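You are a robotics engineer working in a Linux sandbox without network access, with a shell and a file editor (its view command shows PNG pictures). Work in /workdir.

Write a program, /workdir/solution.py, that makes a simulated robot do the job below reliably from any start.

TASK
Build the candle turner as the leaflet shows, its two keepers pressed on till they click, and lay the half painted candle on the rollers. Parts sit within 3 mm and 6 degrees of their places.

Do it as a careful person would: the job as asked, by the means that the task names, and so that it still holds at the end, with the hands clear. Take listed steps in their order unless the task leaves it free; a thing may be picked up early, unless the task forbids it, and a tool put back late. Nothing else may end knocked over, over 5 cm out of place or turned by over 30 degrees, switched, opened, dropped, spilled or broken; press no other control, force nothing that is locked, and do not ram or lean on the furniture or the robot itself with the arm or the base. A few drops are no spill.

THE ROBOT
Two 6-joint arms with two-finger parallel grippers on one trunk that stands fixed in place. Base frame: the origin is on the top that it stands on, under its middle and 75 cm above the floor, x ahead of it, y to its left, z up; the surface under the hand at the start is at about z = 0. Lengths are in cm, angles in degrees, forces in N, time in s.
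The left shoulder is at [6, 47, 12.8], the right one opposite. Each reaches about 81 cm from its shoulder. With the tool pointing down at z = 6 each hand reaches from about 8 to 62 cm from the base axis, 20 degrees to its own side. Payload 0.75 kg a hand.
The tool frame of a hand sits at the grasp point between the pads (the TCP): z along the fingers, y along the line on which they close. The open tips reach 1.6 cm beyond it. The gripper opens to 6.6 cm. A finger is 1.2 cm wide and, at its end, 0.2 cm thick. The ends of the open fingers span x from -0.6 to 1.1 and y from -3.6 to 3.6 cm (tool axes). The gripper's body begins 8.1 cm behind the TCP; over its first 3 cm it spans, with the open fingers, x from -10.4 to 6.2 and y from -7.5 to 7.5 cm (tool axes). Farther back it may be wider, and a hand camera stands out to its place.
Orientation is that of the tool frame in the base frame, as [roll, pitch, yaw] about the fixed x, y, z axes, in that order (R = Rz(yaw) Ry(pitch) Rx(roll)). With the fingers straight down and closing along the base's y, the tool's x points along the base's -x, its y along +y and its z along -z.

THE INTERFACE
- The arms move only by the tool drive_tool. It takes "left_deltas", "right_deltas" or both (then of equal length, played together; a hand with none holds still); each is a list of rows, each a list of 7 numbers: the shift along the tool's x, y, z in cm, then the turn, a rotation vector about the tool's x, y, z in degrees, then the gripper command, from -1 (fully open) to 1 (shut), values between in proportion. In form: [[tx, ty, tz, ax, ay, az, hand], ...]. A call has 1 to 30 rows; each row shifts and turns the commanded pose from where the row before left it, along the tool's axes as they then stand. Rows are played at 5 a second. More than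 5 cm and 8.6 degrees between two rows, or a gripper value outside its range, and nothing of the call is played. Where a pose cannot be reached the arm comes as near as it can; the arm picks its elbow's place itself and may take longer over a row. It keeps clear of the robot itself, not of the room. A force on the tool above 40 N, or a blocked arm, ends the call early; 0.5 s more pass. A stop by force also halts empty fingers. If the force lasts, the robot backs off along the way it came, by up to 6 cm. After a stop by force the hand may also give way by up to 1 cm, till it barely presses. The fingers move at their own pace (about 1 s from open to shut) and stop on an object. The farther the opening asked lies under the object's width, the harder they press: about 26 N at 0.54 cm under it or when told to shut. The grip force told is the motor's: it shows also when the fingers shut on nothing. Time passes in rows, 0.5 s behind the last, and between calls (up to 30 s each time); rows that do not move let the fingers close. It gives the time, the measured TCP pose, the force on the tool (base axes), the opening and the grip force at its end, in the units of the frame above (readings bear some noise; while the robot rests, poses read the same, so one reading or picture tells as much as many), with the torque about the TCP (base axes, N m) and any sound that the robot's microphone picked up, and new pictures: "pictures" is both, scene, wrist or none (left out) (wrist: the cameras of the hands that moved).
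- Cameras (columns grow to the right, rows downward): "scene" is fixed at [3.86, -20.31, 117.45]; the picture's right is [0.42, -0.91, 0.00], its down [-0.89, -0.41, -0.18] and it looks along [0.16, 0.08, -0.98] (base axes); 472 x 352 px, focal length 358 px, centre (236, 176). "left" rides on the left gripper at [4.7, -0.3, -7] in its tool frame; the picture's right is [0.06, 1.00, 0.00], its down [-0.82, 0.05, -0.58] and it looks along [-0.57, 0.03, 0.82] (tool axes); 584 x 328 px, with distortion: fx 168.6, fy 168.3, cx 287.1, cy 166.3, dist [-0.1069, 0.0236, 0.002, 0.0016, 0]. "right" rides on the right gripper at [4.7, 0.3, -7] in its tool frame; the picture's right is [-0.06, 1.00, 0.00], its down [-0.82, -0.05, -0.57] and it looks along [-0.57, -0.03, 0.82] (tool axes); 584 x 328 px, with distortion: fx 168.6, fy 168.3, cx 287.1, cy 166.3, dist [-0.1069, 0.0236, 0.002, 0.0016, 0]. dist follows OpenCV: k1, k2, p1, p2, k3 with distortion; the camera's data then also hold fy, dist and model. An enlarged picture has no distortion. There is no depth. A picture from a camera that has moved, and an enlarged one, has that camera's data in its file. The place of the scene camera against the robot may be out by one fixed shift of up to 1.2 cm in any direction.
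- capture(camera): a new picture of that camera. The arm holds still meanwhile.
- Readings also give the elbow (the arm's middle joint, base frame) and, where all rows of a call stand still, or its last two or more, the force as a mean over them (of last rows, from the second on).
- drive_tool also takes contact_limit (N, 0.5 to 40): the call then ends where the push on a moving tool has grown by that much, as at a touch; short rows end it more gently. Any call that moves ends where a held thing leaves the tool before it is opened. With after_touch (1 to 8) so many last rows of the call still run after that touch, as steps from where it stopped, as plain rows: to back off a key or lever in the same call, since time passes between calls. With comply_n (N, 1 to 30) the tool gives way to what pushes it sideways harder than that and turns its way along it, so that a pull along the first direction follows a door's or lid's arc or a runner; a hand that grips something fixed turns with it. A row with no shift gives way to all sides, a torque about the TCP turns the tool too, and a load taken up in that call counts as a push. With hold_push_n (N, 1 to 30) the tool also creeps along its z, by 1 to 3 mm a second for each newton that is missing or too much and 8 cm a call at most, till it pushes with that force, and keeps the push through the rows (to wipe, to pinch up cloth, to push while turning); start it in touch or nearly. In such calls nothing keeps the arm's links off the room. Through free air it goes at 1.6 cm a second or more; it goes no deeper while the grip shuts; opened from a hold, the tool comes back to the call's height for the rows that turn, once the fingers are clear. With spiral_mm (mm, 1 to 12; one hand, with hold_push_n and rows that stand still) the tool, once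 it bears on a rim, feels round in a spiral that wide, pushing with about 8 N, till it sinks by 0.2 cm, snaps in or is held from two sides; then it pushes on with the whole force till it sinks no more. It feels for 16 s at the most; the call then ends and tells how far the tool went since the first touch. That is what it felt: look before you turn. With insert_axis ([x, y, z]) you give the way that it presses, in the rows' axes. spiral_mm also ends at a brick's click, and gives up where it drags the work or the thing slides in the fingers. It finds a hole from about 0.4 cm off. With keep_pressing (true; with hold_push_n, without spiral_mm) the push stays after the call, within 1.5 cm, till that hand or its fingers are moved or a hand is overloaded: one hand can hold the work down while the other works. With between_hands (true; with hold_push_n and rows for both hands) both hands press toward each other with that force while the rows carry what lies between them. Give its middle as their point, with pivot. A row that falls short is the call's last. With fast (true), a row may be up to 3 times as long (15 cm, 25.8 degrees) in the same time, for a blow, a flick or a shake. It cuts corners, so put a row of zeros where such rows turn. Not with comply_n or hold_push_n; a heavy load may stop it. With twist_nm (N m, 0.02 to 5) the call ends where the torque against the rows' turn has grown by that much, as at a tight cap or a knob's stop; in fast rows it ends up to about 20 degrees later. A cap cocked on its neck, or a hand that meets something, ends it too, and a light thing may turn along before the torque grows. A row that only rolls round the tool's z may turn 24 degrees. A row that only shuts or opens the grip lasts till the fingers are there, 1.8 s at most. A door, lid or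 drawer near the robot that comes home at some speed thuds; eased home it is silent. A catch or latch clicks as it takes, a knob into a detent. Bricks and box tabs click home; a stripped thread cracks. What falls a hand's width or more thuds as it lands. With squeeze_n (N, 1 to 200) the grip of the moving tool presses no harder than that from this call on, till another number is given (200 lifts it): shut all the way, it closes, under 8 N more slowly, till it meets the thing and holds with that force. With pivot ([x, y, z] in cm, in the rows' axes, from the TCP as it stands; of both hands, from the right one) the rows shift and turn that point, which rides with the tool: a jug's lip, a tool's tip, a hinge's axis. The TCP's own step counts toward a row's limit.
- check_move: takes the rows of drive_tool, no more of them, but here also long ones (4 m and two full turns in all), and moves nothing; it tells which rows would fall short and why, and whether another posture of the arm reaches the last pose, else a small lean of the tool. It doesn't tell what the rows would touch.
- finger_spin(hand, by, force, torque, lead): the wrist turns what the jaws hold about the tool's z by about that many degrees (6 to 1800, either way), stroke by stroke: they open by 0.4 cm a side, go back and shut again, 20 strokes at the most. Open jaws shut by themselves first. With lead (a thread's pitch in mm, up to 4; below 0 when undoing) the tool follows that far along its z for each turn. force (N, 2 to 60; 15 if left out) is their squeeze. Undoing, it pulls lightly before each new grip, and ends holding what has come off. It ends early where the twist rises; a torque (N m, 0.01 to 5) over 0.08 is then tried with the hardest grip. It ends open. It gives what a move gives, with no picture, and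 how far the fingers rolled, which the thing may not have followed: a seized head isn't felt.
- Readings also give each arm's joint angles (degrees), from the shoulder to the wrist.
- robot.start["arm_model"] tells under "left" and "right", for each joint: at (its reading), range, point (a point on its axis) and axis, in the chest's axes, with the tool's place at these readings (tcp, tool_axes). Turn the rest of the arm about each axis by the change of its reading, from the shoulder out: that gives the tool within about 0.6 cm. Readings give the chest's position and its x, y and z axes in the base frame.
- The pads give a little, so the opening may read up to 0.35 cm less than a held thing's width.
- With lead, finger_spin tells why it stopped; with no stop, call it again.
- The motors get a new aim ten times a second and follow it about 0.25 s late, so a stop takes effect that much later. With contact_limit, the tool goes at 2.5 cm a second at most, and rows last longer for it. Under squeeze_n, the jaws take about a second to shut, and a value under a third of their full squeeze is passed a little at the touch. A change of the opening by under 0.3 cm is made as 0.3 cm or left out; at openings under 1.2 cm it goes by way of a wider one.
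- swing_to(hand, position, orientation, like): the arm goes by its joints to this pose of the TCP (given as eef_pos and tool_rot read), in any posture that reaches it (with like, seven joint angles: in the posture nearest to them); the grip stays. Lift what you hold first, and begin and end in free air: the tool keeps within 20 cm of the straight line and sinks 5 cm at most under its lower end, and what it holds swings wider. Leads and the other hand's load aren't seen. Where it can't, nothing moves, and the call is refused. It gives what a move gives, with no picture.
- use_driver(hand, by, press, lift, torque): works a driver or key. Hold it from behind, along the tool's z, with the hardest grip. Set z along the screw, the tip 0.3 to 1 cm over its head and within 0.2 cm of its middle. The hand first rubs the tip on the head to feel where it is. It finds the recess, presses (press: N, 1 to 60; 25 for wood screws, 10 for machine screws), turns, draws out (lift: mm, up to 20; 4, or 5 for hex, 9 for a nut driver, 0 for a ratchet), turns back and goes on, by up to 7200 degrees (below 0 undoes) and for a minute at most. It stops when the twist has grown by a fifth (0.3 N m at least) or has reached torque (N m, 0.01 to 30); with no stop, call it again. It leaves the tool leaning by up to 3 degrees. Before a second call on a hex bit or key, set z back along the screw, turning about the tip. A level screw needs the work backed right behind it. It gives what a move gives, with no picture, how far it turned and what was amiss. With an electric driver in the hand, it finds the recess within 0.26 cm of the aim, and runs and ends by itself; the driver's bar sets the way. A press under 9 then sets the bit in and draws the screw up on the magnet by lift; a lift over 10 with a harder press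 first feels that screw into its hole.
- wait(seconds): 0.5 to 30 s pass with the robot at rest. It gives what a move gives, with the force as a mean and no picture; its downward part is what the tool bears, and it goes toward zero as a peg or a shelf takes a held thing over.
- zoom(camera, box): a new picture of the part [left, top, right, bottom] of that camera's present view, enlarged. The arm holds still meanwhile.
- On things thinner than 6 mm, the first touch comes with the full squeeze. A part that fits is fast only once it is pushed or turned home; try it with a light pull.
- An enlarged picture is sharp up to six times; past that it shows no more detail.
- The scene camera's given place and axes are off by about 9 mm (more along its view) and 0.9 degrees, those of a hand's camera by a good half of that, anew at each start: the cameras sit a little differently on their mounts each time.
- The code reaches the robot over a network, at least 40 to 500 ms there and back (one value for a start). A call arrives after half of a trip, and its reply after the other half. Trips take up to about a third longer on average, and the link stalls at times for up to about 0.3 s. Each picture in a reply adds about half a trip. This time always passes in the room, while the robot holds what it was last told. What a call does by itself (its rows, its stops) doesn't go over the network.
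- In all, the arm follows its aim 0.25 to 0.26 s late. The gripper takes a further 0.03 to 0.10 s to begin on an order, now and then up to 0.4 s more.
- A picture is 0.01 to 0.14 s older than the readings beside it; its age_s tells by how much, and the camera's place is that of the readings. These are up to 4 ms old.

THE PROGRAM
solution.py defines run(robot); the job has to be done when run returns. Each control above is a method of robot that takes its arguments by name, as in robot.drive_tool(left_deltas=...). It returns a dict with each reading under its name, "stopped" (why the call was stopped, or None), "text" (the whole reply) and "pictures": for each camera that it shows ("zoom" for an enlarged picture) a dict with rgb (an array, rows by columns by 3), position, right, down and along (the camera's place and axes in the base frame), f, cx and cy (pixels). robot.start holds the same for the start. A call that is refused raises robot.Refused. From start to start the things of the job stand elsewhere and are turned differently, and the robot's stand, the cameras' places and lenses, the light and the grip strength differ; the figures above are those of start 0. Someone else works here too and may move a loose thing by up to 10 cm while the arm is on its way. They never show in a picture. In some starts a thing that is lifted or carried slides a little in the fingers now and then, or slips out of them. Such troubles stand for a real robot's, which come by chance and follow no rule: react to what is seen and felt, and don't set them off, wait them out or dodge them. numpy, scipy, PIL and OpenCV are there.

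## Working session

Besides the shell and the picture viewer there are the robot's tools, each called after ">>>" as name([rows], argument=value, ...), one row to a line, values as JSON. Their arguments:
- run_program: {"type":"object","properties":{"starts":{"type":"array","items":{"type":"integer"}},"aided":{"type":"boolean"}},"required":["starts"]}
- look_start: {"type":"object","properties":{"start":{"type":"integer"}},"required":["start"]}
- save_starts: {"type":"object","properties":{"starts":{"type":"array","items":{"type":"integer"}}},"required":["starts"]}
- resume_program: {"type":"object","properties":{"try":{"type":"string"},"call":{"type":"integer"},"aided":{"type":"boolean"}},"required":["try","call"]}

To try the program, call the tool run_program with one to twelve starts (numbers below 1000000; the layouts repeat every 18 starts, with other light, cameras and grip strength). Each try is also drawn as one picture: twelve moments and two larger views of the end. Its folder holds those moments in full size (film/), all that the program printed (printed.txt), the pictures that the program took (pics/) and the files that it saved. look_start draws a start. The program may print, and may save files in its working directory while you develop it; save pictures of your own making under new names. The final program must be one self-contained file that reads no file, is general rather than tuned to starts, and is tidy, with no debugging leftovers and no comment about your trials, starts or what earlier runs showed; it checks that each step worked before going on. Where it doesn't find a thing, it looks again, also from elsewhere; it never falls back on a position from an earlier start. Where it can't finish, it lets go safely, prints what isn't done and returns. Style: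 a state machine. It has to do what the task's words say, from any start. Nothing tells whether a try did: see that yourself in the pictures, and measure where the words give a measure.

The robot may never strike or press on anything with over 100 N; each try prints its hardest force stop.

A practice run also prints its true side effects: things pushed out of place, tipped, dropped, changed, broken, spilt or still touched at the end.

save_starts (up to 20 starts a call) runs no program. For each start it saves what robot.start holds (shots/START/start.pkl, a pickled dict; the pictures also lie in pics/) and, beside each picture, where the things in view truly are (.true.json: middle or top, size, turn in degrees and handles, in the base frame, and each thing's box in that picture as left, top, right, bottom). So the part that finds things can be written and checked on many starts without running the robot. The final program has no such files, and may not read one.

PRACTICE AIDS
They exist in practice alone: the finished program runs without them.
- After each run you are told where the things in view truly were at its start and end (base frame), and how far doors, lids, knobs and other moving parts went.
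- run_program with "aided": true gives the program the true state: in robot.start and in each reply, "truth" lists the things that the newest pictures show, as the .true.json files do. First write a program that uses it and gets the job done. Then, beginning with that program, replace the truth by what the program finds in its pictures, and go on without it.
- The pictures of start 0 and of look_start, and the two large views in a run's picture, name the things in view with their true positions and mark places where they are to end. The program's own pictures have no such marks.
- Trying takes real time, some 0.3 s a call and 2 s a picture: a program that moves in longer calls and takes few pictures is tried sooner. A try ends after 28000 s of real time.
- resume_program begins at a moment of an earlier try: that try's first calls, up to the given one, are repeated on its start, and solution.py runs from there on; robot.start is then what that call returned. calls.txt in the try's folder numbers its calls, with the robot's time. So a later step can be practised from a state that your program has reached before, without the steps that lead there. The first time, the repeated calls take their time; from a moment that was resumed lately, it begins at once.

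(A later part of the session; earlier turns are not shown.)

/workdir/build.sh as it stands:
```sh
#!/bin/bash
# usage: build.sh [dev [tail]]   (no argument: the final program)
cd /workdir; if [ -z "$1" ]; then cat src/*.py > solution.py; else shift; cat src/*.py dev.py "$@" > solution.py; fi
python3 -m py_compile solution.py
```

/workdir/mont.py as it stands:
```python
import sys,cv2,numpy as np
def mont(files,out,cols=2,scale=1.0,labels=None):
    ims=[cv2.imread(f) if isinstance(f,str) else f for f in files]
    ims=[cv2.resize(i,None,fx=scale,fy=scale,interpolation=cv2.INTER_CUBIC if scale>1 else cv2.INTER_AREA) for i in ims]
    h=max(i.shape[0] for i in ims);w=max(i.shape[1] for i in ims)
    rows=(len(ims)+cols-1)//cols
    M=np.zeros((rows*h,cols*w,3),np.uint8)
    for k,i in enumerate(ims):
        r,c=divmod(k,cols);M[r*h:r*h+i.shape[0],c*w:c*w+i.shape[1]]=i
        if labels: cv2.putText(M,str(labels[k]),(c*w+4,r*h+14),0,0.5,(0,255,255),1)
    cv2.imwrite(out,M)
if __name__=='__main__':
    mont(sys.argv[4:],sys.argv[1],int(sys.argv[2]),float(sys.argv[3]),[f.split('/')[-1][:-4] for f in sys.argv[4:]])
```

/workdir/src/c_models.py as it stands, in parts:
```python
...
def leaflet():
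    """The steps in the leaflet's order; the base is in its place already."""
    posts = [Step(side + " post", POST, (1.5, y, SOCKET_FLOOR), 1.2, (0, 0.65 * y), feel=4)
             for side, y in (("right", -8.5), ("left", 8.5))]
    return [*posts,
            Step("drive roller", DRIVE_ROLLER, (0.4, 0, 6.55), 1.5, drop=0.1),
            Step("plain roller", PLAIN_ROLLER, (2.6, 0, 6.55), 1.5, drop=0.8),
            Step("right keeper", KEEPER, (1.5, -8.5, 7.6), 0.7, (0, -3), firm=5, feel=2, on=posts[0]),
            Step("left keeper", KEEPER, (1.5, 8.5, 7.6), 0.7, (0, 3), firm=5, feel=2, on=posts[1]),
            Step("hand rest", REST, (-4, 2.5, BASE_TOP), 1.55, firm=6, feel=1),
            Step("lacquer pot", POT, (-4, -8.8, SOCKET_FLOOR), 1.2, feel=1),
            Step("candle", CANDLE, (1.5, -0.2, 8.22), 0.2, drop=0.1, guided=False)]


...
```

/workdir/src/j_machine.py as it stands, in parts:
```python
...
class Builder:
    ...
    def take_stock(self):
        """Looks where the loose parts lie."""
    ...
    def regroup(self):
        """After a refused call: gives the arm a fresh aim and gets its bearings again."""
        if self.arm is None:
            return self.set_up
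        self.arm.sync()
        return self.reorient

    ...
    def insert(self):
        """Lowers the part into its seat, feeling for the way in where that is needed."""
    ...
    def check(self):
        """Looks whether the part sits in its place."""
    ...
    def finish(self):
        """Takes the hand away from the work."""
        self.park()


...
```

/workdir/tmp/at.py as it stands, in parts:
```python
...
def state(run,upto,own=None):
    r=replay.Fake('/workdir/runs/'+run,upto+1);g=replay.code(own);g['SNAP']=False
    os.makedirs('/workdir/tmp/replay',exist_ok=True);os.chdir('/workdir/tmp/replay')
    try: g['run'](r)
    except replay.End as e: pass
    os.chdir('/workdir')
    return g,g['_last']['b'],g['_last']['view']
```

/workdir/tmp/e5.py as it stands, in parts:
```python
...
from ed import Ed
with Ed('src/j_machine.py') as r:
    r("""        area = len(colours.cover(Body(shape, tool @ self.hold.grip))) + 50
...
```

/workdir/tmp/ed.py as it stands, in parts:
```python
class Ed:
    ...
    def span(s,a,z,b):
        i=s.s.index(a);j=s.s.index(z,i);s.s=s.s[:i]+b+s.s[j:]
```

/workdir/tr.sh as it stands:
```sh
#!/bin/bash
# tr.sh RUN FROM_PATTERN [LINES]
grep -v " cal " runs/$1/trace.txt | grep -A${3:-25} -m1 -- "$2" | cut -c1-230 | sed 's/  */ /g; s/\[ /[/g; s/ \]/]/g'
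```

>>> run_program(starts=[152,162,163,164], aided=true)

```text
start 152: the program ran to its end; ended at 735 s after 435 calls; force stops 0; side effects: none; picture: runs/034_start152/film.png
truly, at the start (base frame, cm): end post middle [43.0, 6.0, 4.4], turned -90.0 degrees; end post middle [43.0, -29.0, 4.4], turned -90.0 degrees; plain roller middle [34.1, 12.5, 3.0], turned 180.0 degrees; drive roller middle [28.0, 12.1, 3.0], turned 2.0 degrees; hand rest middle [17.1, 0.0, 2.0], turned -147.0 degrees; half painted candle middle [33.9, -36.1, 2.8], turned 0.0 degrees; lacquer pot middle [17.1, -22.8, 1.8], turned 11.0 degrees; axle keeper middle [52.3, 11.2, 1.7], turned 90.0 degrees; axle keeper middle [42.5, -39.2, 1.7], turned 14.0 degrees; turner base middle [38.0, -11.5, 2.6], turned -90.0 degrees; turner kit board middle [38.5, -11.5, 1.5], turned -90.0 degrees; turner leaflet middle [67.0, -11.0, 13.3], turned -90.0 degrees
truly, at the end (base frame, cm): end post middle [39.5, -3.0, 5.0], turned 90.0 degrees; end post middle [39.5, -20.0, 5.0], turned -90.0 degrees; plain roller middle [40.6, -11.6, 6.6], turned 180.0 degrees; drive roller middle [38.4, -12.4, 6.6], turned 0.0 degrees; hand rest middle [34.0, -8.9, 4.2], turned -90.0 degrees; half painted candle middle [39.5, -11.8, 8.2], turned 180.0 degrees; lacquer pot middle [33.9, -20.2, 3.3], turned -37.0 degrees; axle keeper middle [39.5, -3.0, 8.5], turned -90.0 degrees; axle keeper middle [39.5, -20.0, 8.5], turned 89.0 degrees; tea towel middle [42.2, 50.0, 0.3], its own corners [[53.6, 66.7, 0.1], [53.1, 66.5, 0.3], [53.2, 65.8, 0.4], [53.2, 65.4, 0.6]], 26% lying open
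['choose -0.23', 'choose -0.22', 'choose -0.32', 'choose -0.32', 'choose -0.21', 'choose -0.31', 'choose -0.32']
retries ['drive roller:bring', 'drive roller:bring', 'drive roller:bring', 'drive roller:put_back']

start 162: the program ran to its end; ended at 540 s after 385 calls; force stops 0; side effects: none; picture: runs/034_start162/film.png
truly, at the start (base frame, cm): end post middle [38.0, 1.0, 4.4], turned -90.0 degrees; end post middle [38.0, -34.0, 4.4], turned -90.0 degrees; plain roller middle [29.1, 7.5, 3.0], turned 180.0 degrees; drive roller middle [23.0, 7.1, 3.0], turned 2.0 degrees; hand rest middle [12.1, -28.9, 1.5], turned -79.0 degrees; half painted candle middle [28.9, -41.1, 2.8], turned 0.0 degrees; lacquer pot middle [11.4, -6.9, 1.8], turned -60.0 degrees; axle keeper middle [32.5, 8.0, 1.7], turned -8.0 degrees; axle keeper middle [46.0, -47.0, 1.7], turned -15.0 degrees; tea towel middle [37.2, 45.0, 0.3], its own corners [[48.6, 61.7, 0.1], [48.1, 61.5, 0.3], [48.2, 60.8, 0.4], [48.2, 60.4, 0.6]], 26% lying open; turner base middle [33.0, -16.5, 2.6], turned -90.0 degrees; turner kit board middle [33.5, -16.5, 1.5], turned -90.0 degrees; turner leaflet middle [62.0, -16.5, 13.3], turned -90.0 degrees
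truly, at the end (base frame, cm): end post middle [34.5, -8.0, 5.0], turned -90.0 degrees; end post middle [34.5, -25.0, 5.0], turned -90.0 degrees; plain roller middle [35.6, -16.5, 6.6], turned 0.0 degrees; drive roller middle [33.4, -17.3, 6.6], turned 0.0 degrees; hand rest middle [29.0, -14.0, 4.2], turned -90.0 degrees; half painted candle middle [34.5, -16.7, 8.2], turned 0.0 degrees; lacquer pot middle [29.1, -25.2, 3.3], turned -63.0 degrees; axle keeper middle [34.5, -8.0, 8.5], turned 90.0 degrees; axle keeper middle [34.5, -25.0, 8.5], turned -90.0 degrees; tea towel middle [37.2, 45.0, 0.3], its own corners [[48.6, 61.7, 0.1], [48.1, 61.5, 0.3], [48.2, 60.8, 0.4], [48.2, 60.4, 0.6]], 26% lying open; turner base middle [33.0, -16.5, 2.6], turned -90.0 degrees; turner kit board middle [33.5, -16.5, 1.5], turned -90.0 degrees
['choose -0.30', 'choose -0.20', 'choose -0.20', 'choose -0.19', 'choose -0.19', 'choose -0.20', 'choose -0.19']
retries ['right keeper:bring', 'left keeper:find', 'hand rest:bring']

start 163: the program ran to its end; ended at 672 s after 395 calls; force stops 0; side effects: none; picture: runs/034_start163/film.png
truly, at the start (base frame, cm): end post middle [43.0, 6.0, 4.4], turned -90.0 degrees; end post middle [43.0, -29.0, 4.4], turned -90.0 degrees; plain roller middle [34.1, 12.5, 3.0], turned 180.0 degrees; drive roller middle [28.0, 12.1, 3.0], turned 2.0 degrees; hand rest middle [23.7, -17.4, 2.4], turned 14.0 degrees; half painted candle middle [33.9, -36.1, 2.8], turned 0.0 degrees; lacquer pot middle [17.6, -26.6, 1.5], turned -89.0 degrees; axle keeper middle [45.5, 16.5, 1.7], turned 151.0 degrees; axle keeper middle [48.8, -40.7, 1.7], turned 102.0 degrees; turner base middle [38.0, -11.5, 2.6], turned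 -90.0 degrees; turner kit board middle [38.5, -11.5, 1.5], turned -90.0 degrees; turner leaflet middle [67.0, -11.5, 13.3], turned -90.0 degrees
truly, at the end (base frame, cm): end post middle [39.5, -3.0, 5.0], turned 90.0 degrees; end post middle [39.5, -20.0, 5.0], turned -90.0 degrees; plain roller middle [40.6, -11.6, 6.6], turned 0.0 degrees; drive roller middle [38.4, -12.5, 6.6], turned 180.0 degrees; hand rest middle [34.0, -8.9, 4.2], turned 90.0 degrees; half painted candle middle [39.5, -11.7, 8.2], turned 179.0 degrees; lacquer pot middle [34.0, -20.3, 3.3], turned 25.0 degrees; axle keeper middle [39.5, -3.0, 8.5], turned -90.0 degrees; axle keeper middle [39.5, -20.0, 8.5], turned 90.0 degrees; tea towel middle [42.2, 50.0, 0.3], its own corners [[53.6, 66.7, 0.1], [53.1, 66.5, 0.3], [53.2, 65.8, 0.4], [53.2, 65.4, 0.6]], 26% lying open
['choose -0.20', 'choose -0.19', 'choose -0.21', 'choose -0.21', 'choose -0.21', 'choose -0.21', 'choose -0.22']
retries []

start 164: the program ran to its end; ended at 590 s after 401 calls; force stops 0; side effects: none; picture: runs/034_start164/film.png
truly, at the start (base frame, cm): end post middle [43.0, 6.0, 4.4], turned -90.0 degrees; end post middle [43.0, -29.0, 4.4], turned -90.0 degrees; plain roller middle [34.1, 12.5, 3.0], turned 180.0 degrees; drive roller middle [28.0, 12.1, 3.0], turned 2.0 degrees; hand rest middle [11.3, -2.5, 1.5], turned 123.0 degrees; half painted candle middle [33.9, -36.1, 2.8], turned 0.0 degrees; lacquer pot middle [26.0, -2.9, 2.7], turned -64.0 degrees; axle keeper middle [45.9, 19.6, 1.7], turned 121.0 degrees; axle keeper middle [41.4, -41.4, 1.7], turned 93.0 degrees; turner base middle [38.0, -11.5, 2.6], turned -90.0 degrees; turner kit board middle [38.5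, -11.5, 1.5], turned -90.0 degrees; turner leaflet middle [67.0, -11.5, 13.3], turned -90.0 degrees
truly, at the end (base frame, cm): end post middle [39.4, -3.1, 5.0], turned 90.0 degrees; end post middle [39.4, -20.1, 5.0], turned -90.0 degrees; plain roller middle [40.5, -11.6, 6.6], turned 180.0 degrees; drive roller middle [38.3, -12.5, 6.6], turned 0.0 degrees; hand rest middle [33.9, -9.0, 4.2], turned -90.0 degrees; half painted candle middle [39.4, -11.7, 8.2], turned 0.0 degrees; lacquer pot middle [33.9, -20.4, 3.3], turned -111.0 degrees; axle keeper middle [39.4, -3.1, 8.5], turned 89.0 degrees; axle keeper middle [39.4, -20.1, 8.5], turned 90.0 degrees; tea towel middle [42.2, 50.0, 0.3], its own corners [[53.6, 66.7, 0.1], [53.1, 66.5, 0.3], [53.2, 65.8, 0.4], [53.2, 65.4, 0.6]], 26% lying open
['choose -0.17', 'choose -0.17', 'choose -0.18', 'choose -0.18', 'choose -0.27', 'choose -0.28', 'choose -0.17']
retries ['left post:bring']
```

```bash
cd /workdir && sed -i 's/CANDLE, (1.5, -0.2, 8.22)/CANDLE, (1.5, -0.23, 8.22)/' src/c_models.py; ./tr.sh 034_start152 "prepare drive roller" 95 | grep -v "base \|move " | cut -c1-165 | head -42; echo;  ./tr.sh 033_start161 "bring drive roller" 45 | grep -v "base " | cut -c1-165 | head -30
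```

```text
 88 169 == prepare drive roller 
 88 169 plan right [-10.02 24.51 2.99] r[-0. 0. -0.] tilt 23 w1.8 open 3.6 seat
 88 169 == approach drive roller 
 90 175 refine 0.87 [-0.02 -0.08 0.] [0.5 -0. 0.2] [-10.05 24.43 3.] r[0. 0. 0.] ERR [0.06 -0.07 0.] z[0.1 -0.1] tilt 90
 92 178 refine 0.94 [-0.02 0.02 0.] [0. 0. -0.] [-10.06 24.46 3.] r[0. 0. 0.] ERR [0.04 -0.04 0.] z[0.1 -0.1] tilt 90
 93 180 == grasp drive roller 
 94 182 grip w1.65 33.0
 95 184 == bring drive roller 
 98 189 load 0.86 [0.29 -0.01 -0.23] [-0.1 -0.4 -0.1] vs target [0.01 -0.52 3.37] [0.1 -0.1 0.1] ERR [0.01 -0.53 0.01] z[0.2 -0.2] tilt 90
 99 193 == line_up drive roller 
100 193 load 0.84 [-0. -0. -0.] [-0. -0. -0.] vs target [-0.05 0.12 2.5] [0.5 0.2 -0.2] ERR [-0.05 -0.46 0.04] z[0. -0.1] tilt 90
101 195 == insert drive roller 
104 198 load 0.86 [-0.02 -0.01 0.] [-0. -2.6 -0.1] vs target [0.06 0.01 0.96] [2.9 -0.3 0.2] ERR [-0.02 -0.56 0.06] z[0.1 -0.6] tilt 93
104 198 miss 0.07 0.92 2.9 fit 0.86 ERR [-0.02 -0.56 0.07] z[0.1 -0.6] tilt 93
104 198 == back_off drive roller 
105 201 == bring drive roller tries 1
108 204 load 0.86 [-0.01 0. 0.01] [-0. -0.5 -0.1] vs target [0.01 -0.09 3.47] [0.3 -0. -0.] ERR [-0.06 -0.57 0.01] z[0. -0.1] tilt 90
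109 206 == line_up drive roller tries 1
110 206 load 0.82 [0. 0. 0.] [-0. 0. -0.] vs target [-0.05 -0.2 2.39] [-0.3 0.2 0.2] ERR [-0.05 -0.48 0.04] z[0.3 -0.1] tilt 89
111 208 == insert drive roller tries 1
114 212 load 0.73 [0. -0.01 0.] [0. -0. 0.] vs target [0.06 0.14 1.02] [0.7 -0.4 -0.] ERR [-0.03 -0.55 0.07] z[0.3 -0.5] tilt 92
114 212 miss 0.15 1.01 0.7 fit 0.76 ERR [-0.03 -0.54 0.06] z[0.3 -0.5] tilt 92
114 212 == back_off drive roller tries 1
115 214 == bring drive roller tries 2
118 217 load 0.88 [-0.02 0.01 0.] [-0. -2.1 -0.1] vs target [0.02 -0.03 3.66] [2.3 -0.4 0.] ERR [-0.08 -0.52 0.07] z[0.1 -0.6] tilt 92
119 219 == line_up drive roller tries 2
120 219 load 0.83 [-0. 0. 0.] [-0. -0. -0.] vs target [-0.02 -0.18 2.51] [0.1 -0.2 -0.4] ERR [-0.02 -0.57 0.06] z[0.2 -0.1] tilt 90
122 223 == insert drive roller tries 2
125 226 load 0.81 [-0.03 -0. 0.01] [-0. -2.5 -0.] vs target [0.04 -0.03 0.98] [2.9 -0.3 0.] ERR [-0.05 -0.52 -0.03] z[0. -0.6] tilt 93
125 226 miss 0.05 0.93 2.9 fit 0.81 ERR [-0.05 -0.52 -0.02] z[0. -0.6] tilt 93
125 226 == back_off drive roller tries 2
126 229 == bring drive roller tries 3
129 232 load 0.81 [-0. 0. 0.02] [-0. -0.3 -0.1] vs target [-0.03 -0.12 3.51] [0.4 -0. 0.2] ERR [-0.02 -0.61 0.06] z[0.1 -0.2] tilt 90
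130 235 == line_up drive roller tries 3
131 235 load 0.86 [-0. 0. -0.] [-0. -0. -0.] vs target [-0.09 -0.12 2.51] [-0.1 -0. 0.2] ERR [-0.07 -0.52 0.06] z[0.3 -0.1] tilt 89
132 237 == insert drive roller tries 3
136 243 load 0.84 [-0.05 0. -0.02] [-0. -4. -0.1] vs target [0.04 0.07 0.76] [4.6 -0.5 -0.] ERR [-0.05 -0.53 0.03] z[0.1 -0.7] tilt 94
136 243 miss 0.08 0.69 4.6 fit 0.84 ERR [-0.05 -0.53 0.04] z[0.1 -0.7] tilt 94
136 243 == back_off drive roller tries 3
137 245 == put_back drive roller tries 4
137 245 == set_down drive roller tries 4
140 251 load 0.88 [-0. 0. -0.] [0. -0. 0.] vs target [0.1 -0.18 2.47] [-0.2 -0.1 -0.1] ERR [-0.09 -0.56 0.08] z[0.4 -0.2] tilt 89

 76 139 == bring drive roller 
 77 143 move r [0.4 -0.4 12.2] [0. 0.02 -0.06] [-0.2 0. 0.2] w1.69 [8. 9. -0.]
 78 144 move r [0.3 -0.5 11.] [-0.09 -0.07 0.06] [-0.1 0.1 -0.1] w1.69 [0. 0. 3.]
 79 144 load 0.90 [-0. 0. -0.] [0. -0. 0.] vs target [-0.09 -0.06 3.51] [-0.1 0.2 -0.1] ERR [-0. -0.06 -0.04] z[0.1 -0.] tilt 90
 80 146 move r [0.4 -0.5 9.9] [-0.02 -0.07 -0.1] [-0.2 0.1 -0.2] w1.69 [0. 0. 4.]
 80 146 == line_up drive roller 
 81 146 load 0.85 [-0. 0. -0.] [0. -0. 0.] vs target [0.02 -0.09 2.37] [-0.1 0.2 -0.2] ERR [0.01 -0.08 0.03] z[0.1 -0.1] tilt 90
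 82 148 move r [0.4 -0.5 9.4] [0.02 0.02 -0.11] [-0.1 0.1 0.3] w1.69 [-0. -0. 3.]
 82 148 == insert drive roller 
 83 150 move r [0.3 -0.3 8.5] [-0.08 0.16 0.03] [0.4 -0.2 -0.3] w1.69 [-0. -0. 3.]
 84 152 move r [0.4 -0.3 8.4] [0.02 0.15 0.26] [0.4 -0.3 0.] w1.69 [-0. 1. 5.]
 85 154 move r [0.4 -0.3 8.1] [0.01 0.2 0.57] [0.6 -0.4 -0.1] w1.69 [-5. -3. 10.]
 86 154 load 0.82 [-0.02 0. -0.02] [-0. -3.1 -0.1] vs target [0.04 0.17 0.73] [3.8 -0.4 0.1] ERR [-0.05 -0.14 0.01] z[0.1 -0.7] tilt 94
 86 154 miss 0.18 0.67 3.8 fit 0.82 ERR [-0.05 -0.14 0.02] z[0.1 -0.7] tilt 94
 86 154 == back_off drive roller 
 87 156 move r [0.5 -0.3 9.7] [0.06 0.04 -0.02] [0.1 -0.1 -0.2] w1.69 [1. 1. -6.]
 87 156 == bring drive roller tries 1
 88 158 move r [0.4 -0.3 14.2] [-0.04 0.1 0.] [0. -0.1 -0.] w1.69 [-6. -6. -3.]
 89 159 move r [0.3 -0.5 10.9] [-0.08 -0.08 -0.06] [-0.1 0.2 -0.1] w1.69 [0. -1. 4.]
 90 159 load 0.82 [-0. -0. 0.01] [-0. -0.3 -0.] vs target [-0.01 -0.12 3.41] [0.2 0.2 -0.1] ERR [0. -0.13 -0.04] z[0.1 -0.2] tilt 90
 91 162 move r [0.5 -0.4 10.] [0.05 -0. 0.04] [0.3 0. -0.3] w1.69 [0. 0. 3.]
 91 162 == line_up drive roller tries 1
 92 162 load 0.80 [0. 0. 0.] [-0. 0. -0.] vs target [0.08 -0.04 2.51] [0.4 0. -0.3] ERR [-0.02 -0.14 0.04] z[0.1 -0.2] tilt 90
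 93 165 move r [0.3 -0.4 9.4] [-0.07 0.03 -0.06] [-0.3 -0.1 0.1] w1.69 [2. 1. 3.]
 93 165 == insert drive roller tries 1
 94 166 move r [0.4 -0.3 8.7] [0. 0.15 0.18] [0. 0.1 0.1] w1.69 [-1. -1. 5.]
 95 168 move r [0.4 -0.2 8.3] [0.04 0.19 0.22] [0.2 -0.1 0.1] w1.69 [1. 1. 6.]
 96 170 move r [0.4 -0.2 8.1] [0.03 0.21 0.55] [0.3 -0.1 -0.1] w1.69 [-0. 2. 13.]
 97 170 load 0.82 [-0.03 -0. -0.03] [-0. -3.4 -0.1] vs target [0.06 0.18 0.72] [3.8 -0.1 0.1] ERR [-0.05 -0.12 0.01] z[0.2 -0.8] tilt 94
 97 170 miss 0.19 0.66 3.8 fit 0.82 ERR [-0.04 -0.12 0.01] z[0.2 -0.8] tilt 94
```

```bash
cd /workdir && ./build.sh && rm -rf tmp/src_v6 && cp -r src tmp/src_v6 && wc -l solution.py && awk 'length>120{print FNR": "length}' solution.py; grep -n "print(\|open(\|truth\|pickle\|import " solution.py; grep -n -i "trial\|debug\|todo\|layout\|earlier run\|start [0-9]" solution.py; sed -n '/^class Builder/,/def others/p' solution.py
```

```text
2044 solution.py
8:import functools
9:import itertools
11:import cv2
12:import numpy as np
13:from scipy.optimize import linprog
14:from scipy.spatial.transform import Rotation
808:    What lies between the readings and the truth (the camera's mount, the joints' offsets and
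839:    # ---- from readings to the truth and back
1376:def room_to_open(hold, kind, T, bodies):
1408:        elif (room_to_open(hold, kind, shifted(target, release * EZ), bodies)
1518:                print("Not done:", step.name)
1678:        arm.grip(hold.width + max(room_to_open(hold, self.part.kind, self.part.T, self.others()), 0.6))
1788:        print("The kit's board could not be found.")
1910:        roomy = (i for i in order[:50] if room_to_open(hold, kind, shifted(places[i], 0.1 * EZ), bodies))
class Builder:
    """The state machine. Each state is a method that returns the next state."""

    PATIENCE = 16

    def __init__(self, robot):
        self.robot = robot
        self.arms = {side: Arm(robot, side) for side in ("left", "right")}
        self.scene = SceneCamera(robot)
        self.steps = leaflet()
        self.parts = [Part(step.kind) for step in self.steps]
        self.base = Body(BASE, np.eye(4))
        self.kit = [Body(BOARD, np.eye(4)), self.base]
        self.stand = Body(STAND, np.eye(4))
        self.board = Ground(self.kit)
        self.step = self.steps[0]
        self.arm = self.part = self.hold = self.target = self.seat = None
        self.ready, self.holding, self.final = set(), False, False

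    def run(self):
        state, refusals = self.set_up, 0
        while state and refusals < 4:
            try:
                state = state()
            except Dropped:
                state = self.recover
            except self.robot.Refused:
                state, refusals = self.regroup, refusals + 1
        for step in self.steps:
            if step.part is None:
                print("Not done:", step.name)

    def retry(self, state, weight=1):
        """The state to go on with after a setback, unless the step has had too many."""
        self.step.setbacks += weight
        if self.step.setbacks < self.PATIENCE:
            return state
        return self.put_back if self.holding else self.finish

    # ---- what is where

    def others(self):
```

```bash
cd /workdir && cat > tmp/e1.py <<'EOF'
import sys; sys.path.insert(0,'tmp')
from ed import Ed
with Ed('src/j_machine.py') as r:
    r('''    """The state machine. Each state is a method that returns the next state."""
''','''    """The state machine. Each state is a method that returns the next state.

    To begin with: set_up, survey (or scout), take_stock.
    For each part: choose, prepare, approach, grasp, bring, line_up, insert, check.
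    Where needed: find, set_down, back_off, put_back, press, recover, reorient, regroup.
    At the end, or when a step has had too many setbacks: finish.
    """
''')
with Ed('src/f_arm.py') as r:
    r.span("    What lies between the readings","    def __init__",'''    What sets the true poses off from the readings (the camera's mount, the joints' offsets and
    sag, the stand's place) is learnt from pictures with a Kalman filter.
    """

''')
    r("from readings to the truth and back","from readings to true poses and back")
EOF
python3 tmp/e1.py && ./build.sh && cp src/* tmp/src_v6/ && md5sum solution.py && python3 -c "import solution" && tail -8 solution.py
```

```text
4a9f75ffdc6826f5396efa5acda64712  solution.py

    def finish(self):
        """Takes the hand away from the work."""
        self.park()


def run(robot):
    Builder(robot).run()
```

>>> run_program(starts=[200,201,202,203,204,205,206,207,208,209,210,211])

```text
start 200: the program ran to its end; ended at 423 s after 269 calls; force stops 0; side effects: none; picture: runs/035_start200/film.png
truly, at the start (base frame, cm): end post middle [43.0, 6.0, 4.4], turned -90.0 degrees; end post middle [43.0, -29.0, 4.4], turned -90.0 degrees; plain roller middle [34.1, 12.5, 3.0], turned 180.0 degrees; drive roller middle [28.0, 12.1, 3.0], turned 2.0 degrees; hand rest middle [11.3, -2.5, 1.5], turned 123.0 degrees; half painted candle middle [33.9, -36.1, 2.8], turned 0.0 degrees; lacquer pot middle [26.0, -2.9, 2.7], turned -64.0 degrees; axle keeper middle [45.9, 19.6, 1.7], turned 121.0 degrees; axle keeper middle [41.4, -41.4, 1.7], turned 93.0 degrees; turner base middle [38.0, -11.5, 2.6], turned -90.0 degrees; turner kit board middle [38.5, -11.5, 1.5], turned -90.0 degrees;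 turner leaflet middle [67.0, -11.5, 13.3], turned -90.0 degrees
truly, at the end (base frame, cm): end post middle [39.5, -3.0, 5.0], turned 90.0 degrees; end post middle [39.5, -20.0, 5.0], turned -90.0 degrees; plain roller middle [40.6, -11.5, 6.6], turned 0.0 degrees; drive roller middle [38.4, -12.4, 6.6], turned 0.0 degrees; hand rest middle [34.0, -8.9, 4.2], turned -90.0 degrees; half painted candle middle [39.5, -11.8, 8.3], turned 0.0 degrees; lacquer pot middle [34.0, -20.3, 3.3], turned -108.0 degrees; axle keeper middle [39.5, -3.0, 8.5], turned 90.0 degrees; axle keeper middle [39.5, -20.0, 8.5], turned 90.0 degrees; tea towel middle [42.2, 50.0, 0.3], its own corners [[53.6, 66.7, 0.1], [53.1, 66.5, 0.3], [53.2, 65.8, 0.4], [53.2, 65.4, 0.6]], 26% lying open

start 201: the program ran to its end; ended at 409 s after 270 calls; force stops 0; side effects: none; picture: runs/035_start201/film.png
truly, at the start (base frame, cm): end post middle [43.0, 6.0, 4.4], turned -90.0 degrees; end post middle [43.0, -29.0, 4.4], turned -90.0 degrees; plain roller middle [34.1, 12.5, 3.0], turned 180.0 degrees; drive roller middle [27.9, 12.1, 3.0], turned 0.0 degrees; hand rest middle [19.6, -12.2, 2.2], turned 49.0 degrees; half painted candle middle [33.9, -36.1, 2.8], turned 0.0 degrees; lacquer pot middle [15.8, -29.0, 1.8], turned 124.0 degrees; axle keeper middle [39.5, 14.9, 1.7], turned 95.0 degrees; axle keeper middle [48.3, -40.9, 1.7], turned 49.0 degrees; turner base middle [38.0, -11.5, 2.6], turned -90.0 degrees; turner kit board middle [38.5, -11.5, 1.5], turned -90.0 degrees; turner leaflet middle [67.0, -11.5, 13.3], turned -90.0 degrees
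truly, at the end (base frame, cm): end post middle [39.4, -3.0, 5.0], turned 90.0 degrees; end post middle [39.5, -20.0, 5.0], turned -90.0 degrees; plain roller middle [40.6, -11.7, 6.6], turned -180.0 degrees; drive roller middle [38.3, -12.5, 6.6], turned 0.0 degrees; hand rest middle [34.0, -8.9, 4.2], turned 90.0 degrees; half painted candle middle [39.5, -11.8, 8.2], turned 0.0 degrees; lacquer pot middle [34.0, -20.4, 3.3], turned 77.0 degrees; axle keeper middle [39.4, -3.0, 8.5], turned -90.0 degrees; axle keeper middle [39.5, -20.0, 8.5], turned 90.0 degrees; tea towel middle [42.2, 50.0, 0.3], its own corners [[53.6, 66.7, 0.1], [53.1, 66.5, 0.3], [53.2, 65.8, 0.4], [53.2, 65.4, 0.6]], 26% lying open

start 202: the program ran to its end; ended at 441 s after 247 calls; force stops 0; side effects: none; picture: runs/035_start202/film.png
truly, at the start (base frame, cm): end post middle [43.0, 1.0, 4.4], turned -90.0 degrees; end post middle [43.0, -34.0, 4.4], turned -90.0 degrees; plain roller middle [34.0, 7.5, 3.0], turned -180.0 degrees; drive roller middle [28.0, 7.1, 3.0], turned 2.0 degrees; hand rest middle [24.0, -19.7, 2.4], turned -135.0 degrees; half painted candle middle [34.0, -41.1, 2.8], turned 0.0 degrees; lacquer pot middle [23.3, -4.3, 2.7], turned -70.0 degrees; axle keeper middle [41.2, 10.7, 1.7], turned 139.0 degrees; axle keeper middle [52.5, -40.6, 1.7], turned 160.0 degrees; turner base middle [38.0, -16.5, 2.6], turned -90.0 degrees; turner kit board middle [38.5, -16.5, 1.5], turned -90.0 degrees; turner leaflet middle [67.0, -16.5, 13.3], turned -90.0 degrees
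truly, at the end (base frame, cm): end post middle [39.5, -8.0, 5.0], turned -90.0 degrees; end post middle [39.5, -25.0, 5.0], turned -90.0 degrees; plain roller middle [40.6, -16.5, 6.6], turned 180.0 degrees; drive roller middle [38.4, -17.4, 6.6], turned 0.0 degrees; hand rest middle [34.0, -14.0, 4.2], turned -90.0 degrees; half painted candle middle [39.5, -16.7, 8.2], turned 0.0 degrees; lacquer pot middle [34.0, -25.2, 3.3], turned -121.0 degrees; axle keeper middle [39.5, -8.0, 8.5], turned 90.0 degrees; axle keeper middle [39.5, -25.0, 8.5], turned 90.0 degrees; tea towel middle [42.2, 45.0, 0.3], its own corners [[53.6, 61.7, 0.1], [53.1, 61.5, 0.3], [53.2, 60.9, 0.4], [53.2, 60.4, 0.6]], 26% lying open; turner base middle [38.0, -16.5, 2.6], turned -90.0 degrees

start 203: the program ran to its end; ended at 444 s after 269 calls; force stops 0; side effects: none; picture: runs/035_start203/film.png
truly, at the start (base frame, cm): end post middle [43.0, 6.0, 4.4], turned -90.0 degrees; end post middle [43.0, -29.0, 4.4], turned -90.0 degrees; plain roller middle [34.1, 12.5, 3.0], turned 180.0 degrees; drive roller middle [28.0, 12.1, 3.0], turned 2.0 degrees; hand rest middle [14.9, -0.1, 1.5], turned 99.0 degrees; half painted candle middle [33.9, -36.1, 2.8], turned 0.0 degrees; lacquer pot middle [17.9, -13.7, 1.8], turned -153.0 degrees; axle keeper middle [50.1, 15.3, 1.7], turned -12.0 degrees; axle keeper middle [39.1, -35.1, 1.7], turned -34.0 degrees; turner base middle [38.0, -11.5, 2.6], turned -90.0 degrees; turner kit board middle [38.5, -11.5, 1.5], turned -90.0 degrees
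truly, at the end (base frame, cm): end post middle [39.5, -3.0, 5.0], turned 90.0 degrees; end post middle [39.5, -20.0, 5.0], turned -90.0 degrees; plain roller middle [40.6, -11.5, 6.6], turned -180.0 degrees; drive roller middle [38.4, -12.5, 6.6], turned 0.0 degrees; hand rest middle [33.9, -9.1, 4.2], turned 90.0 degrees; half painted candle middle [39.5, -11.9, 8.2], turned 0.0 degrees; lacquer pot middle [34.0, -20.4, 3.3], turned 144.0 degrees; axle keeper middle [39.5, -3.0, 8.5], turned 90.0 degrees; axle keeper middle [39.5, -20.0, 8.5], turned -90.0 degrees; tea towel middle [42.2, 50.0, 0.3], its own corners [[53.6, 66.7, 0.1], [53.1, 66.5, 0.3], [53.2, 65.8, 0.4], [53.2, 65.4, 0.6]], 26% lying open

start 204: the program ran to its end; ended at 537 s after 345 calls; force stops 0; side effects: none; picture: runs/035_start204/film.png
truly, at the start (base frame, cm): end post middle [38.0, 1.0, 4.4], turned -90.0 degrees; end post middle [38.0, -34.0, 4.4], turned -90.0 degrees; plain roller middle [29.1, 7.5, 3.0], turned 180.0 degrees; drive roller middle [22.9, 7.1, 3.0], turned 0.0 degrees; hand rest middle [11.4, -12.8, 2.0], turned -137.0 degrees; half painted candle middle [28.9, -41.1, 2.8], turned 0.0 degrees; lacquer pot middle [12.9, -34.7, 1.5], turned 104.0 degrees; axle keeper middle [32.7, 14.1, 1.7], turned -178.0 degrees; axle keeper middle [40.2, -44.1, 1.7], turned 125.0 degrees; tea towel middle [37.2, 45.0, 0.3], its own corners [[48.6, 61.7, 0.1], [48.1, 61.5, 0.3], [48.2, 60.8, 0.4], [48.2, 60.4, 0.6]], 26% lying open; turner base middle [33.0, -16.5, 2.6], turned -90.0 degrees; turner kit board middle [33.5, -16.5, 1.5], turned -90.0 degrees; turner leaflet middle [62.0, -16.5, 13.3], turned -90.0 degrees
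truly, at the end (base frame, cm): end post middle [34.5, -7.9, 5.0], turned -90.0 degrees; end post middle [34.5, -24.9, 5.0], turned -90.0 degrees; plain roller middle [35.6, -16.4, 6.6], turned -180.0 degrees; drive roller middle [33.4, -17.3, 6.6], turned 0.0 degrees; hand rest middle [29.1, -13.9, 4.2], turned -90.0 degrees; half painted candle middle [34.5, -16.7, 8.2], turned 0.0 degrees; lacquer pot middle [29.1, -25.2, 3.3], turned -86.0 degrees; axle keeper middle [34.5, -7.9, 8.5], turned -90.0 degrees; axle keeper middle [34.5, -24.9, 8.5], turned 90.0 degrees; tea towel middle [37.2, 45.0, 0.3], its own corners [[48.6, 61.7, 0.1], [48.1, 61.5, 0.3], [48.2, 60.8, 0.4], [48.2, 60.4, 0.6]], 26% lying open; turner base middle [33.0, -16.4, 2.6], turned -90.0 degrees; turner kit board middle [33.5, -16.5, 1.5], turned -90.0 degrees

start 205: the program ran to its end; ended at 412 s after 274 calls; force stops 0; side effects: none; picture: runs/035_start205/film.png
truly, at the start (base frame, cm): end post middle [43.0, 6.0, 4.4], turned -90.0 degrees; end post middle [43.0, -29.0, 4.4], turned -90.0 degrees; plain roller middle [34.1, 12.5, 3.0], turned 180.0 degrees; drive roller middle [28.0, 12.1, 3.0], turned 2.0 degrees; hand rest middle [13.9, -12.9, 1.5], turned 107.0 degrees; half painted candle middle [33.9, -36.1, 2.8], turned 0.0 degrees; lacquer pot middle [22.4, -31.1, 2.7], turned -66.0 degrees; axle keeper middle [49.3, 20.3, 1.7], turned -123.0 degrees; axle keeper middle [51.2, -34.8, 1.7], turned -63.0 degrees; turner base middle [38.0, -11.5, 2.6], turned -90.0 degrees; turner kit board middle [38.5, -11.5, 1.5], turned -90.0 degrees; turner leaflet middle [67.0, -11.5, 13.3], turned -90.0 degrees
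truly, at the end (base frame, cm): end post middle [39.5, -3.1, 5.0], turned 90.0 degrees; end post middle [39.5, -20.1, 5.0], turned -90.0 degrees; plain roller middle [40.5, -11.7, 6.6], turned 0.0 degrees; drive roller middle [38.4, -12.4, 6.6], turned 0.0 degrees; hand rest middle [34.0, -9.0, 4.2], turned 90.0 degrees; half painted candle middle [39.5, -11.8, 8.3], turned 0.0 degrees; lacquer pot middle [34.1, -20.4, 3.3], turned -99.0 degrees; axle keeper middle [39.5, -3.1, 8.5], turned -90.0 degrees; axle keeper middle [39.5, -20.1, 8.5], turned -90.0 degrees; tea towel middle [42.2, 50.0, 0.3], its own corners [[53.6, 66.7, 0.1], [53.1, 66.5, 0.3], [53.2, 65.8, 0.4], [53.2, 65.4, 0.6]], 26% lying open

start 206: the program ran to its end; ended at 422 s after 274 calls; force stops 0; side effects: none; picture: runs/035_start206/film.png
truly, at the start (base frame, cm): end post middle [43.0, 6.0, 4.4], turned -90.0 degrees; end post middle [43.0, -29.0, 4.4], turned -90.0 degrees; plain roller middle [34.1, 12.5, 3.0], turned 180.0 degrees; drive roller middle [28.0, 12.1, 3.0], turned 2.0 degrees; hand rest middle [17.1, 0.0, 2.0], turned -147.0 degrees; half painted candle middle [33.9, -36.1, 2.8], turned 0.0 degrees; lacquer pot middle [17.1, -22.8, 1.8], turned 11.0 degrees; axle keeper middle [52.3, 11.2, 1.7], turned 90.0 degrees; axle keeper middle [42.5, -39.2, 1.7], turned 14.0 degrees; turner base middle [38.0, -11.5, 2.6], turned -90.0 degrees; turner kit board middle [38.5, -11.5, 1.5], turned -90.0 degrees; turner leaflet middle [67.0, -11.0, 13.3], turned -90.0 degrees
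truly, at the end (base frame, cm): end post middle [39.5, -3.0, 5.0], turned 90.0 degrees; end post middle [39.5, -20.0, 5.0], turned -90.0 degrees; plain roller middle [40.6, -11.5, 6.6], turned 180.0 degrees; drive roller middle [38.4, -12.3, 6.6], turned 0.0 degrees; hand rest middle [34.0, -9.1, 4.2], turned 90.0 degrees; half painted candle middle [39.5, -11.8, 8.2], turned -180.0 degrees; lacquer pot middle [33.9, -20.3, 3.3], turned -33.0 degrees; axle keeper middle [39.5, -3.0, 8.5], turned -90.0 degrees; axle keeper middle [39.5, -20.0, 8.5], turned 90.0 degrees; tea towel middle [42.2, 50.0, 0.3], its own corners [[53.6, 66.7, 0.1], [53.1, 66.5, 0.3], [53.2, 65.8, 0.4], [53.2, 65.4, 0.6]], 26% lying open

start 207: the program ran to its end; ended at 494 s after 262 calls; force stops 0; side effects: none; picture: runs/035_start207/film.png
truly, at the start (base frame, cm): end post middle [43.0, 6.0, 4.4], turned -90.0 degrees; end post middle [43.0, -29.0, 4.4], turned -90.0 degrees; plain roller middle [34.1, 12.5, 3.0], turned 180.0 degrees; drive roller middle [28.0, 12.1, 3.0], turned 2.0 degrees; hand rest middle [15.0, -14.3, 1.5], turned -106.0 degrees; half painted candle middle [33.9, -36.1, 2.8], turned 0.0 degrees; lacquer pot middle [22.1, -26.9, 2.7], turned 142.0 degrees; axle keeper middle [40.0, 15.8, 1.7], turned 50.0 degrees; axle keeper middle [41.8, -34.2, 1.7], turned 47.0 degrees; turner base middle [38.0, -11.5, 2.6], turned -90.0 degrees; turner kit board middle [38.5, -11.5, 1.5], turned -90.0 degrees; turner leaflet middle [67.0, -11.5, 13.3], turned -90.0 degrees
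truly, at the end (base frame, cm): end post middle [39.5, -3.0, 5.0], turned 90.0 degrees; end post middle [39.5, -19.9, 5.0], turned -90.0 degrees; plain roller middle [40.6, -11.5, 6.6], turned -180.0 degrees; drive roller middle [38.4, -12.4, 6.6], turned 0.0 degrees; hand rest middle [34.0, -8.9, 4.2], turned -90.0 degrees; half painted candle middle [39.5, -11.7, 8.2], turned 0.0 degrees; lacquer pot middle [33.9, -20.2, 3.3], turned 110.0 degrees; axle keeper middle [39.5, -3.0, 8.5], turned -90.0 degrees; axle keeper middle [39.5, -19.9, 8.5], turned 90.0 degrees; tea towel middle [42.2, 50.0, 0.3], its own corners [[53.6, 66.7, 0.1], [53.1, 66.5, 0.3], [53.2, 65.8, 0.4], [53.2, 65.4, 0.6]], 26% lying open

start 208: the program ran to its end; ended at 415 s after 267 calls; force stops 0; side effects: none; picture: runs/035_start208/film.png
truly, at the start (base frame, cm): end post middle [43.0, 6.0, 4.4], turned -90.0 degrees; end post middle [43.0, -29.0, 4.4], turned -90.0 degrees; plain roller middle [34.0, 12.5, 3.0], turned -180.0 degrees; drive roller middle [28.0, 12.1, 3.0], turned 2.0 degrees; hand rest middle [17.5, 4.2, 2.1], turned -20.0 degrees; half painted candle middle [34.0, -36.1, 2.8], turned 0.0 degrees; lacquer pot middle [23.9, -19.7, 2.7], turned -84.0 degrees; axle keeper middle [40.5, 22.7, 1.7], turned -95.0 degrees; axle keeper middle [40.7, -40.8, 1.7], turned -17.0 degrees; turner base middle [38.0, -11.5, 2.6], turned -90.0 degrees; turner kit board middle [38.5, -11.5, 1.5], turned -90.0 degrees; turner leaflet middle [67.0, -11.5, 13.3], turned -90.0 degrees
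truly, at the end (base frame, cm): end post middle [39.5, -3.0, 5.0], turned 90.0 degrees; end post middle [39.5, -20.0, 5.0], turned -90.0 degrees; plain roller middle [40.6, -11.5, 6.6], turned 0.0 degrees; drive roller middle [38.4, -12.5, 6.6], turned 0.0 degrees; hand rest middle [34.0, -9.0, 4.2], turned -90.0 degrees; half painted candle middle [39.5, -11.7, 8.2], turned 0.0 degrees; lacquer pot middle [34.0, -20.3, 3.3], turned -131.0 degrees; axle keeper middle [39.5, -3.0, 8.5], turned -91.0 degrees; axle keeper middle [39.5, -20.0, 8.5], turned -90.0 degrees; tea towel middle [42.1, 50.0, 0.3], its own corners [[53.6, 66.7, 0.1], [53.1, 66.5, 0.3], [53.2, 65.9, 0.4], [53.2, 65.4, 0.6]], 26% lying open

start 209: the program ran to its end; ended at 399 s after 252 calls; force stops 0; side effects: none; picture: runs/035_start209/film.png
truly, at the start (base frame, cm): end post middle [43.0, 6.0, 4.4], turned -90.0 degrees; end post middle [43.0, -29.0, 4.4], turned -90.0 degrees; plain roller middle [34.0, 12.5, 3.0], turned -180.0 degrees; drive roller middle [28.0, 12.1, 3.0], turned 2.0 degrees; hand rest middle [21.7, -8.9, 2.4], turned -100.0 degrees; half painted candle middle [34.0, -36.1, 2.8], turned 0.0 degrees; lacquer pot middle [33.5, -26.2, 2.7], turned 90.0 degrees; axle keeper middle [39.3, 13.0, 1.7], turned 18.0 degrees; axle keeper middle [48.8, -40.2, 1.7], turned 28.0 degrees; turner base middle [38.0, -11.5, 2.6], turned -90.0 degrees; turner kit board middle [38.5, -11.5, 1.5], turned -90.0 degrees; turner leaflet middle [67.0, -11.5, 13.3], turned -90.0 degrees
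truly, at the end (base frame, cm): end post middle [39.5, -3.0, 5.0], turned -90.0 degrees; end post middle [39.5, -20.0, 5.0], turned -90.0 degrees; plain roller middle [40.6, -11.6, 6.6], turned 180.0 degrees; drive roller middle [38.4, -12.4, 6.6], turned 180.0 degrees; hand rest middle [34.0, -9.0, 4.2], turned -90.0 degrees; half painted candle middle [39.5, -11.8, 8.2], turned 0.0 degrees; lacquer pot middle [34.0, -20.2, 3.3], turned 70.0 degrees; axle keeper middle [39.5, -3.0, 8.5], turned -90.0 degrees; axle keeper middle [39.5, -20.0, 8.5], turned 90.0 degrees; tea towel middle [42.1, 50.0, 0.3], its own corners [[53.6, 66.7, 0.1], [53.1, 66.5, 0.3], [53.2, 65.9, 0.4], [53.2, 65.4, 0.6]], 26% lying open

start 210: the program ran to its end; ended at 492 s after 337 calls; force stops 0; side effects: none; picture: runs/035_start210/film.png
truly, at the start (base frame, cm): end post middle [43.0, 6.0, 4.4], turned -90.0 degrees; end post middle [43.0, -29.0, 4.4], turned -90.0 degrees; plain roller middle [34.1, 12.5, 3.0], turned 180.0 degrees; drive roller middle [28.0, 12.1, 3.0], turned 2.0 degrees; hand rest middle [17.2, -10.6, 1.5], turned -84.0 degrees; half painted candle middle [33.9, -36.1, 2.8], turned 0.0 degrees; lacquer pot middle [17.5, -36.7, 1.5], turned -95.0 degrees; axle keeper middle [49.4, 16.2, 1.7], turned -136.0 degrees; axle keeper middle [50.3, -39.9, 1.7], turned 159.0 degrees; tea towel middle [42.2, 50.0, 0.3], its own corners [[53.6, 66.7, 0.1], [53.1, 66.5, 0.3], [53.2, 65.8, 0.4], [53.2, 65.4, 0.6]], 26% lying open; turner base middle [38.0, -11.5, 2.6], turned -90.0 degrees; turner kit board middle [38.5, -11.5, 1.5], turned -90.0 degrees; turner leaflet middle [67.0, -11.5, 13.3], turned -90.0 degrees
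truly, at the end (base frame, cm): end post middle [39.5, -3.0, 5.0], turned 90.0 degrees; end post middle [39.4, -20.0, 5.0], turned -90.0 degrees; plain roller middle [40.6, -11.6, 6.6], turned 180.0 degrees; drive roller middle [38.3, -12.5, 6.6], turned 0.0 degrees; hand rest middle [34.0, -8.9, 4.2], turned -90.0 degrees; half painted candle middle [39.5, -11.7, 8.2], turned 0.0 degrees; lacquer pot middle [33.9, -20.4, 3.3], turned -119.0 degrees; axle keeper middle [39.5, -3.0, 8.5], turned -90.0 degrees; axle keeper middle [39.4, -20.0, 8.5], turned 89.0 degrees; tea towel middle [42.2, 50.0, 0.3], its own corners [[53.6, 66.7, 0.1], [53.1, 66.5, 0.3], [53.2, 65.8, 0.4], [53.2, 65.4, 0.6]], 26% lying open

start 211: the program ran to its end; ended at 381 s after 258 calls; force stops 0; side effects: none; picture: runs/035_start211/film.png
truly, at the start (base frame, cm): end post middle [43.0, 1.0, 4.4], turned -90.0 degrees; end post middle [43.0, -34.0, 4.4], turned -90.0 degrees; plain roller middle [34.1, 7.5, 3.0], turned 180.0 degrees; drive roller middle [28.0, 7.1, 3.0], turned 2.0 degrees; hand rest middle [15.7, -0.6, 1.5], turned 50.0 degrees; half painted candle middle [33.9, -41.1, 2.8], turned 0.0 degrees; lacquer pot middle [30.0, -40.6, 2.7], turned 178.0 degrees; axle keeper middle [44.1, 18.0, 1.7], turned -176.0 degrees; axle keeper middle [47.5, -42.7, 1.7], turned -103.0 degrees; turner base middle [38.0, -16.5, 2.6], turned -90.0 degrees; turner kit board middle [38.5, -16.5, 1.5], turned -90.0 degrees; turner leaflet middle [67.0, -16.5, 13.3], turned -90.0 degrees
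truly, at the end (base frame, cm): end post middle [39.5, -8.1, 5.0], turned -90.0 degrees; end post middle [39.5, -25.1, 5.0], turned -90.0 degrees; plain roller middle [40.6, -16.7, 6.6], turned -180.0 degrees; drive roller middle [38.3, -17.5, 6.6], turned 0.0 degrees; hand rest middle [34.0, -14.0, 4.2], turned 90.0 degrees; half painted candle middle [39.5, -16.8, 8.2], turned 0.0 degrees; lacquer pot middle [34.0, -25.4, 3.3], turned 179.0 degrees; axle keeper middle [39.5, -8.1, 8.5], turned 90.0 degrees; axle keeper middle [39.5, -25.1, 8.5], turned -90.0 degrees; tea towel middle [42.2, 45.0, 0.3], its own corners [[53.6, 61.7, 0.1], [53.1, 61.5, 0.3], [53.2, 60.8, 0.4], [53.2, 60.4, 0.6]], 26% lying open; turner base middle [38.0, -16.6, 2.6], turned -90.0 degrees
```

```bash
cd /workdir; ls runs/035_start200 | head; sed -n '60,64p' runs/035_start200/calls.txt | cut -c1-260; for d in runs/035_*; do echo "$d snaps $(grep -c -i 'snap\|click' $d/calls.txt) thud $(grep -c -i thud $d/calls.txt) left $(grep -c 'left the tool' $d/calls.txt) stopped $(grep -c -i 'stopped' $d/calls.txt) printed $(wc -c < $d/printed.txt)"; done; python3 mont.py tmp/v.png 3 0.8 $(for d in runs/035_*; do ls $d/pics/*_zoom.png | sort | tail -1; done)
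```

```text
calls.txt
film
film.png
pics
printed.txt
solution.py
60 91.0 s drive_tool
61 91.2 s zoom
62 93.6 s drive_tool
63 95.2 s drive_tool
64 97.3 s drive_tool
runs/035_start200 snaps 0 thud 0 left 0 stopped 0 printed 0
runs/035_start201 snaps 0 thud 0 left 0 stopped 0 printed 0
runs/035_start202 snaps 0 thud 0 left 0 stopped 0 printed 0
runs/035_start203 snaps 0 thud 0 left 0 stopped 0 printed 0
runs/035_start204 snaps 0 thud 0 left 0 stopped 0 printed 0
runs/035_start205 snaps 0 thud 0 left 0 stopped 0 printed 0
runs/035_start206 snaps 0 thud 0 left 0 stopped 0 printed 0
runs/035_start207 snaps 0 thud 0 left 0 stopped 0 printed 0
runs/035_start208 snaps 0 thud 0 left 0 stopped 0 printed 0
runs/035_start209 snaps 0 thud 0 left 0 stopped 0 printed 0
runs/035_start210 snaps 0 thud 0 left 0 stopped 0 printed 0
runs/035_start211 snaps 0 thud 0 left 0 stopped 0 printed 0
```

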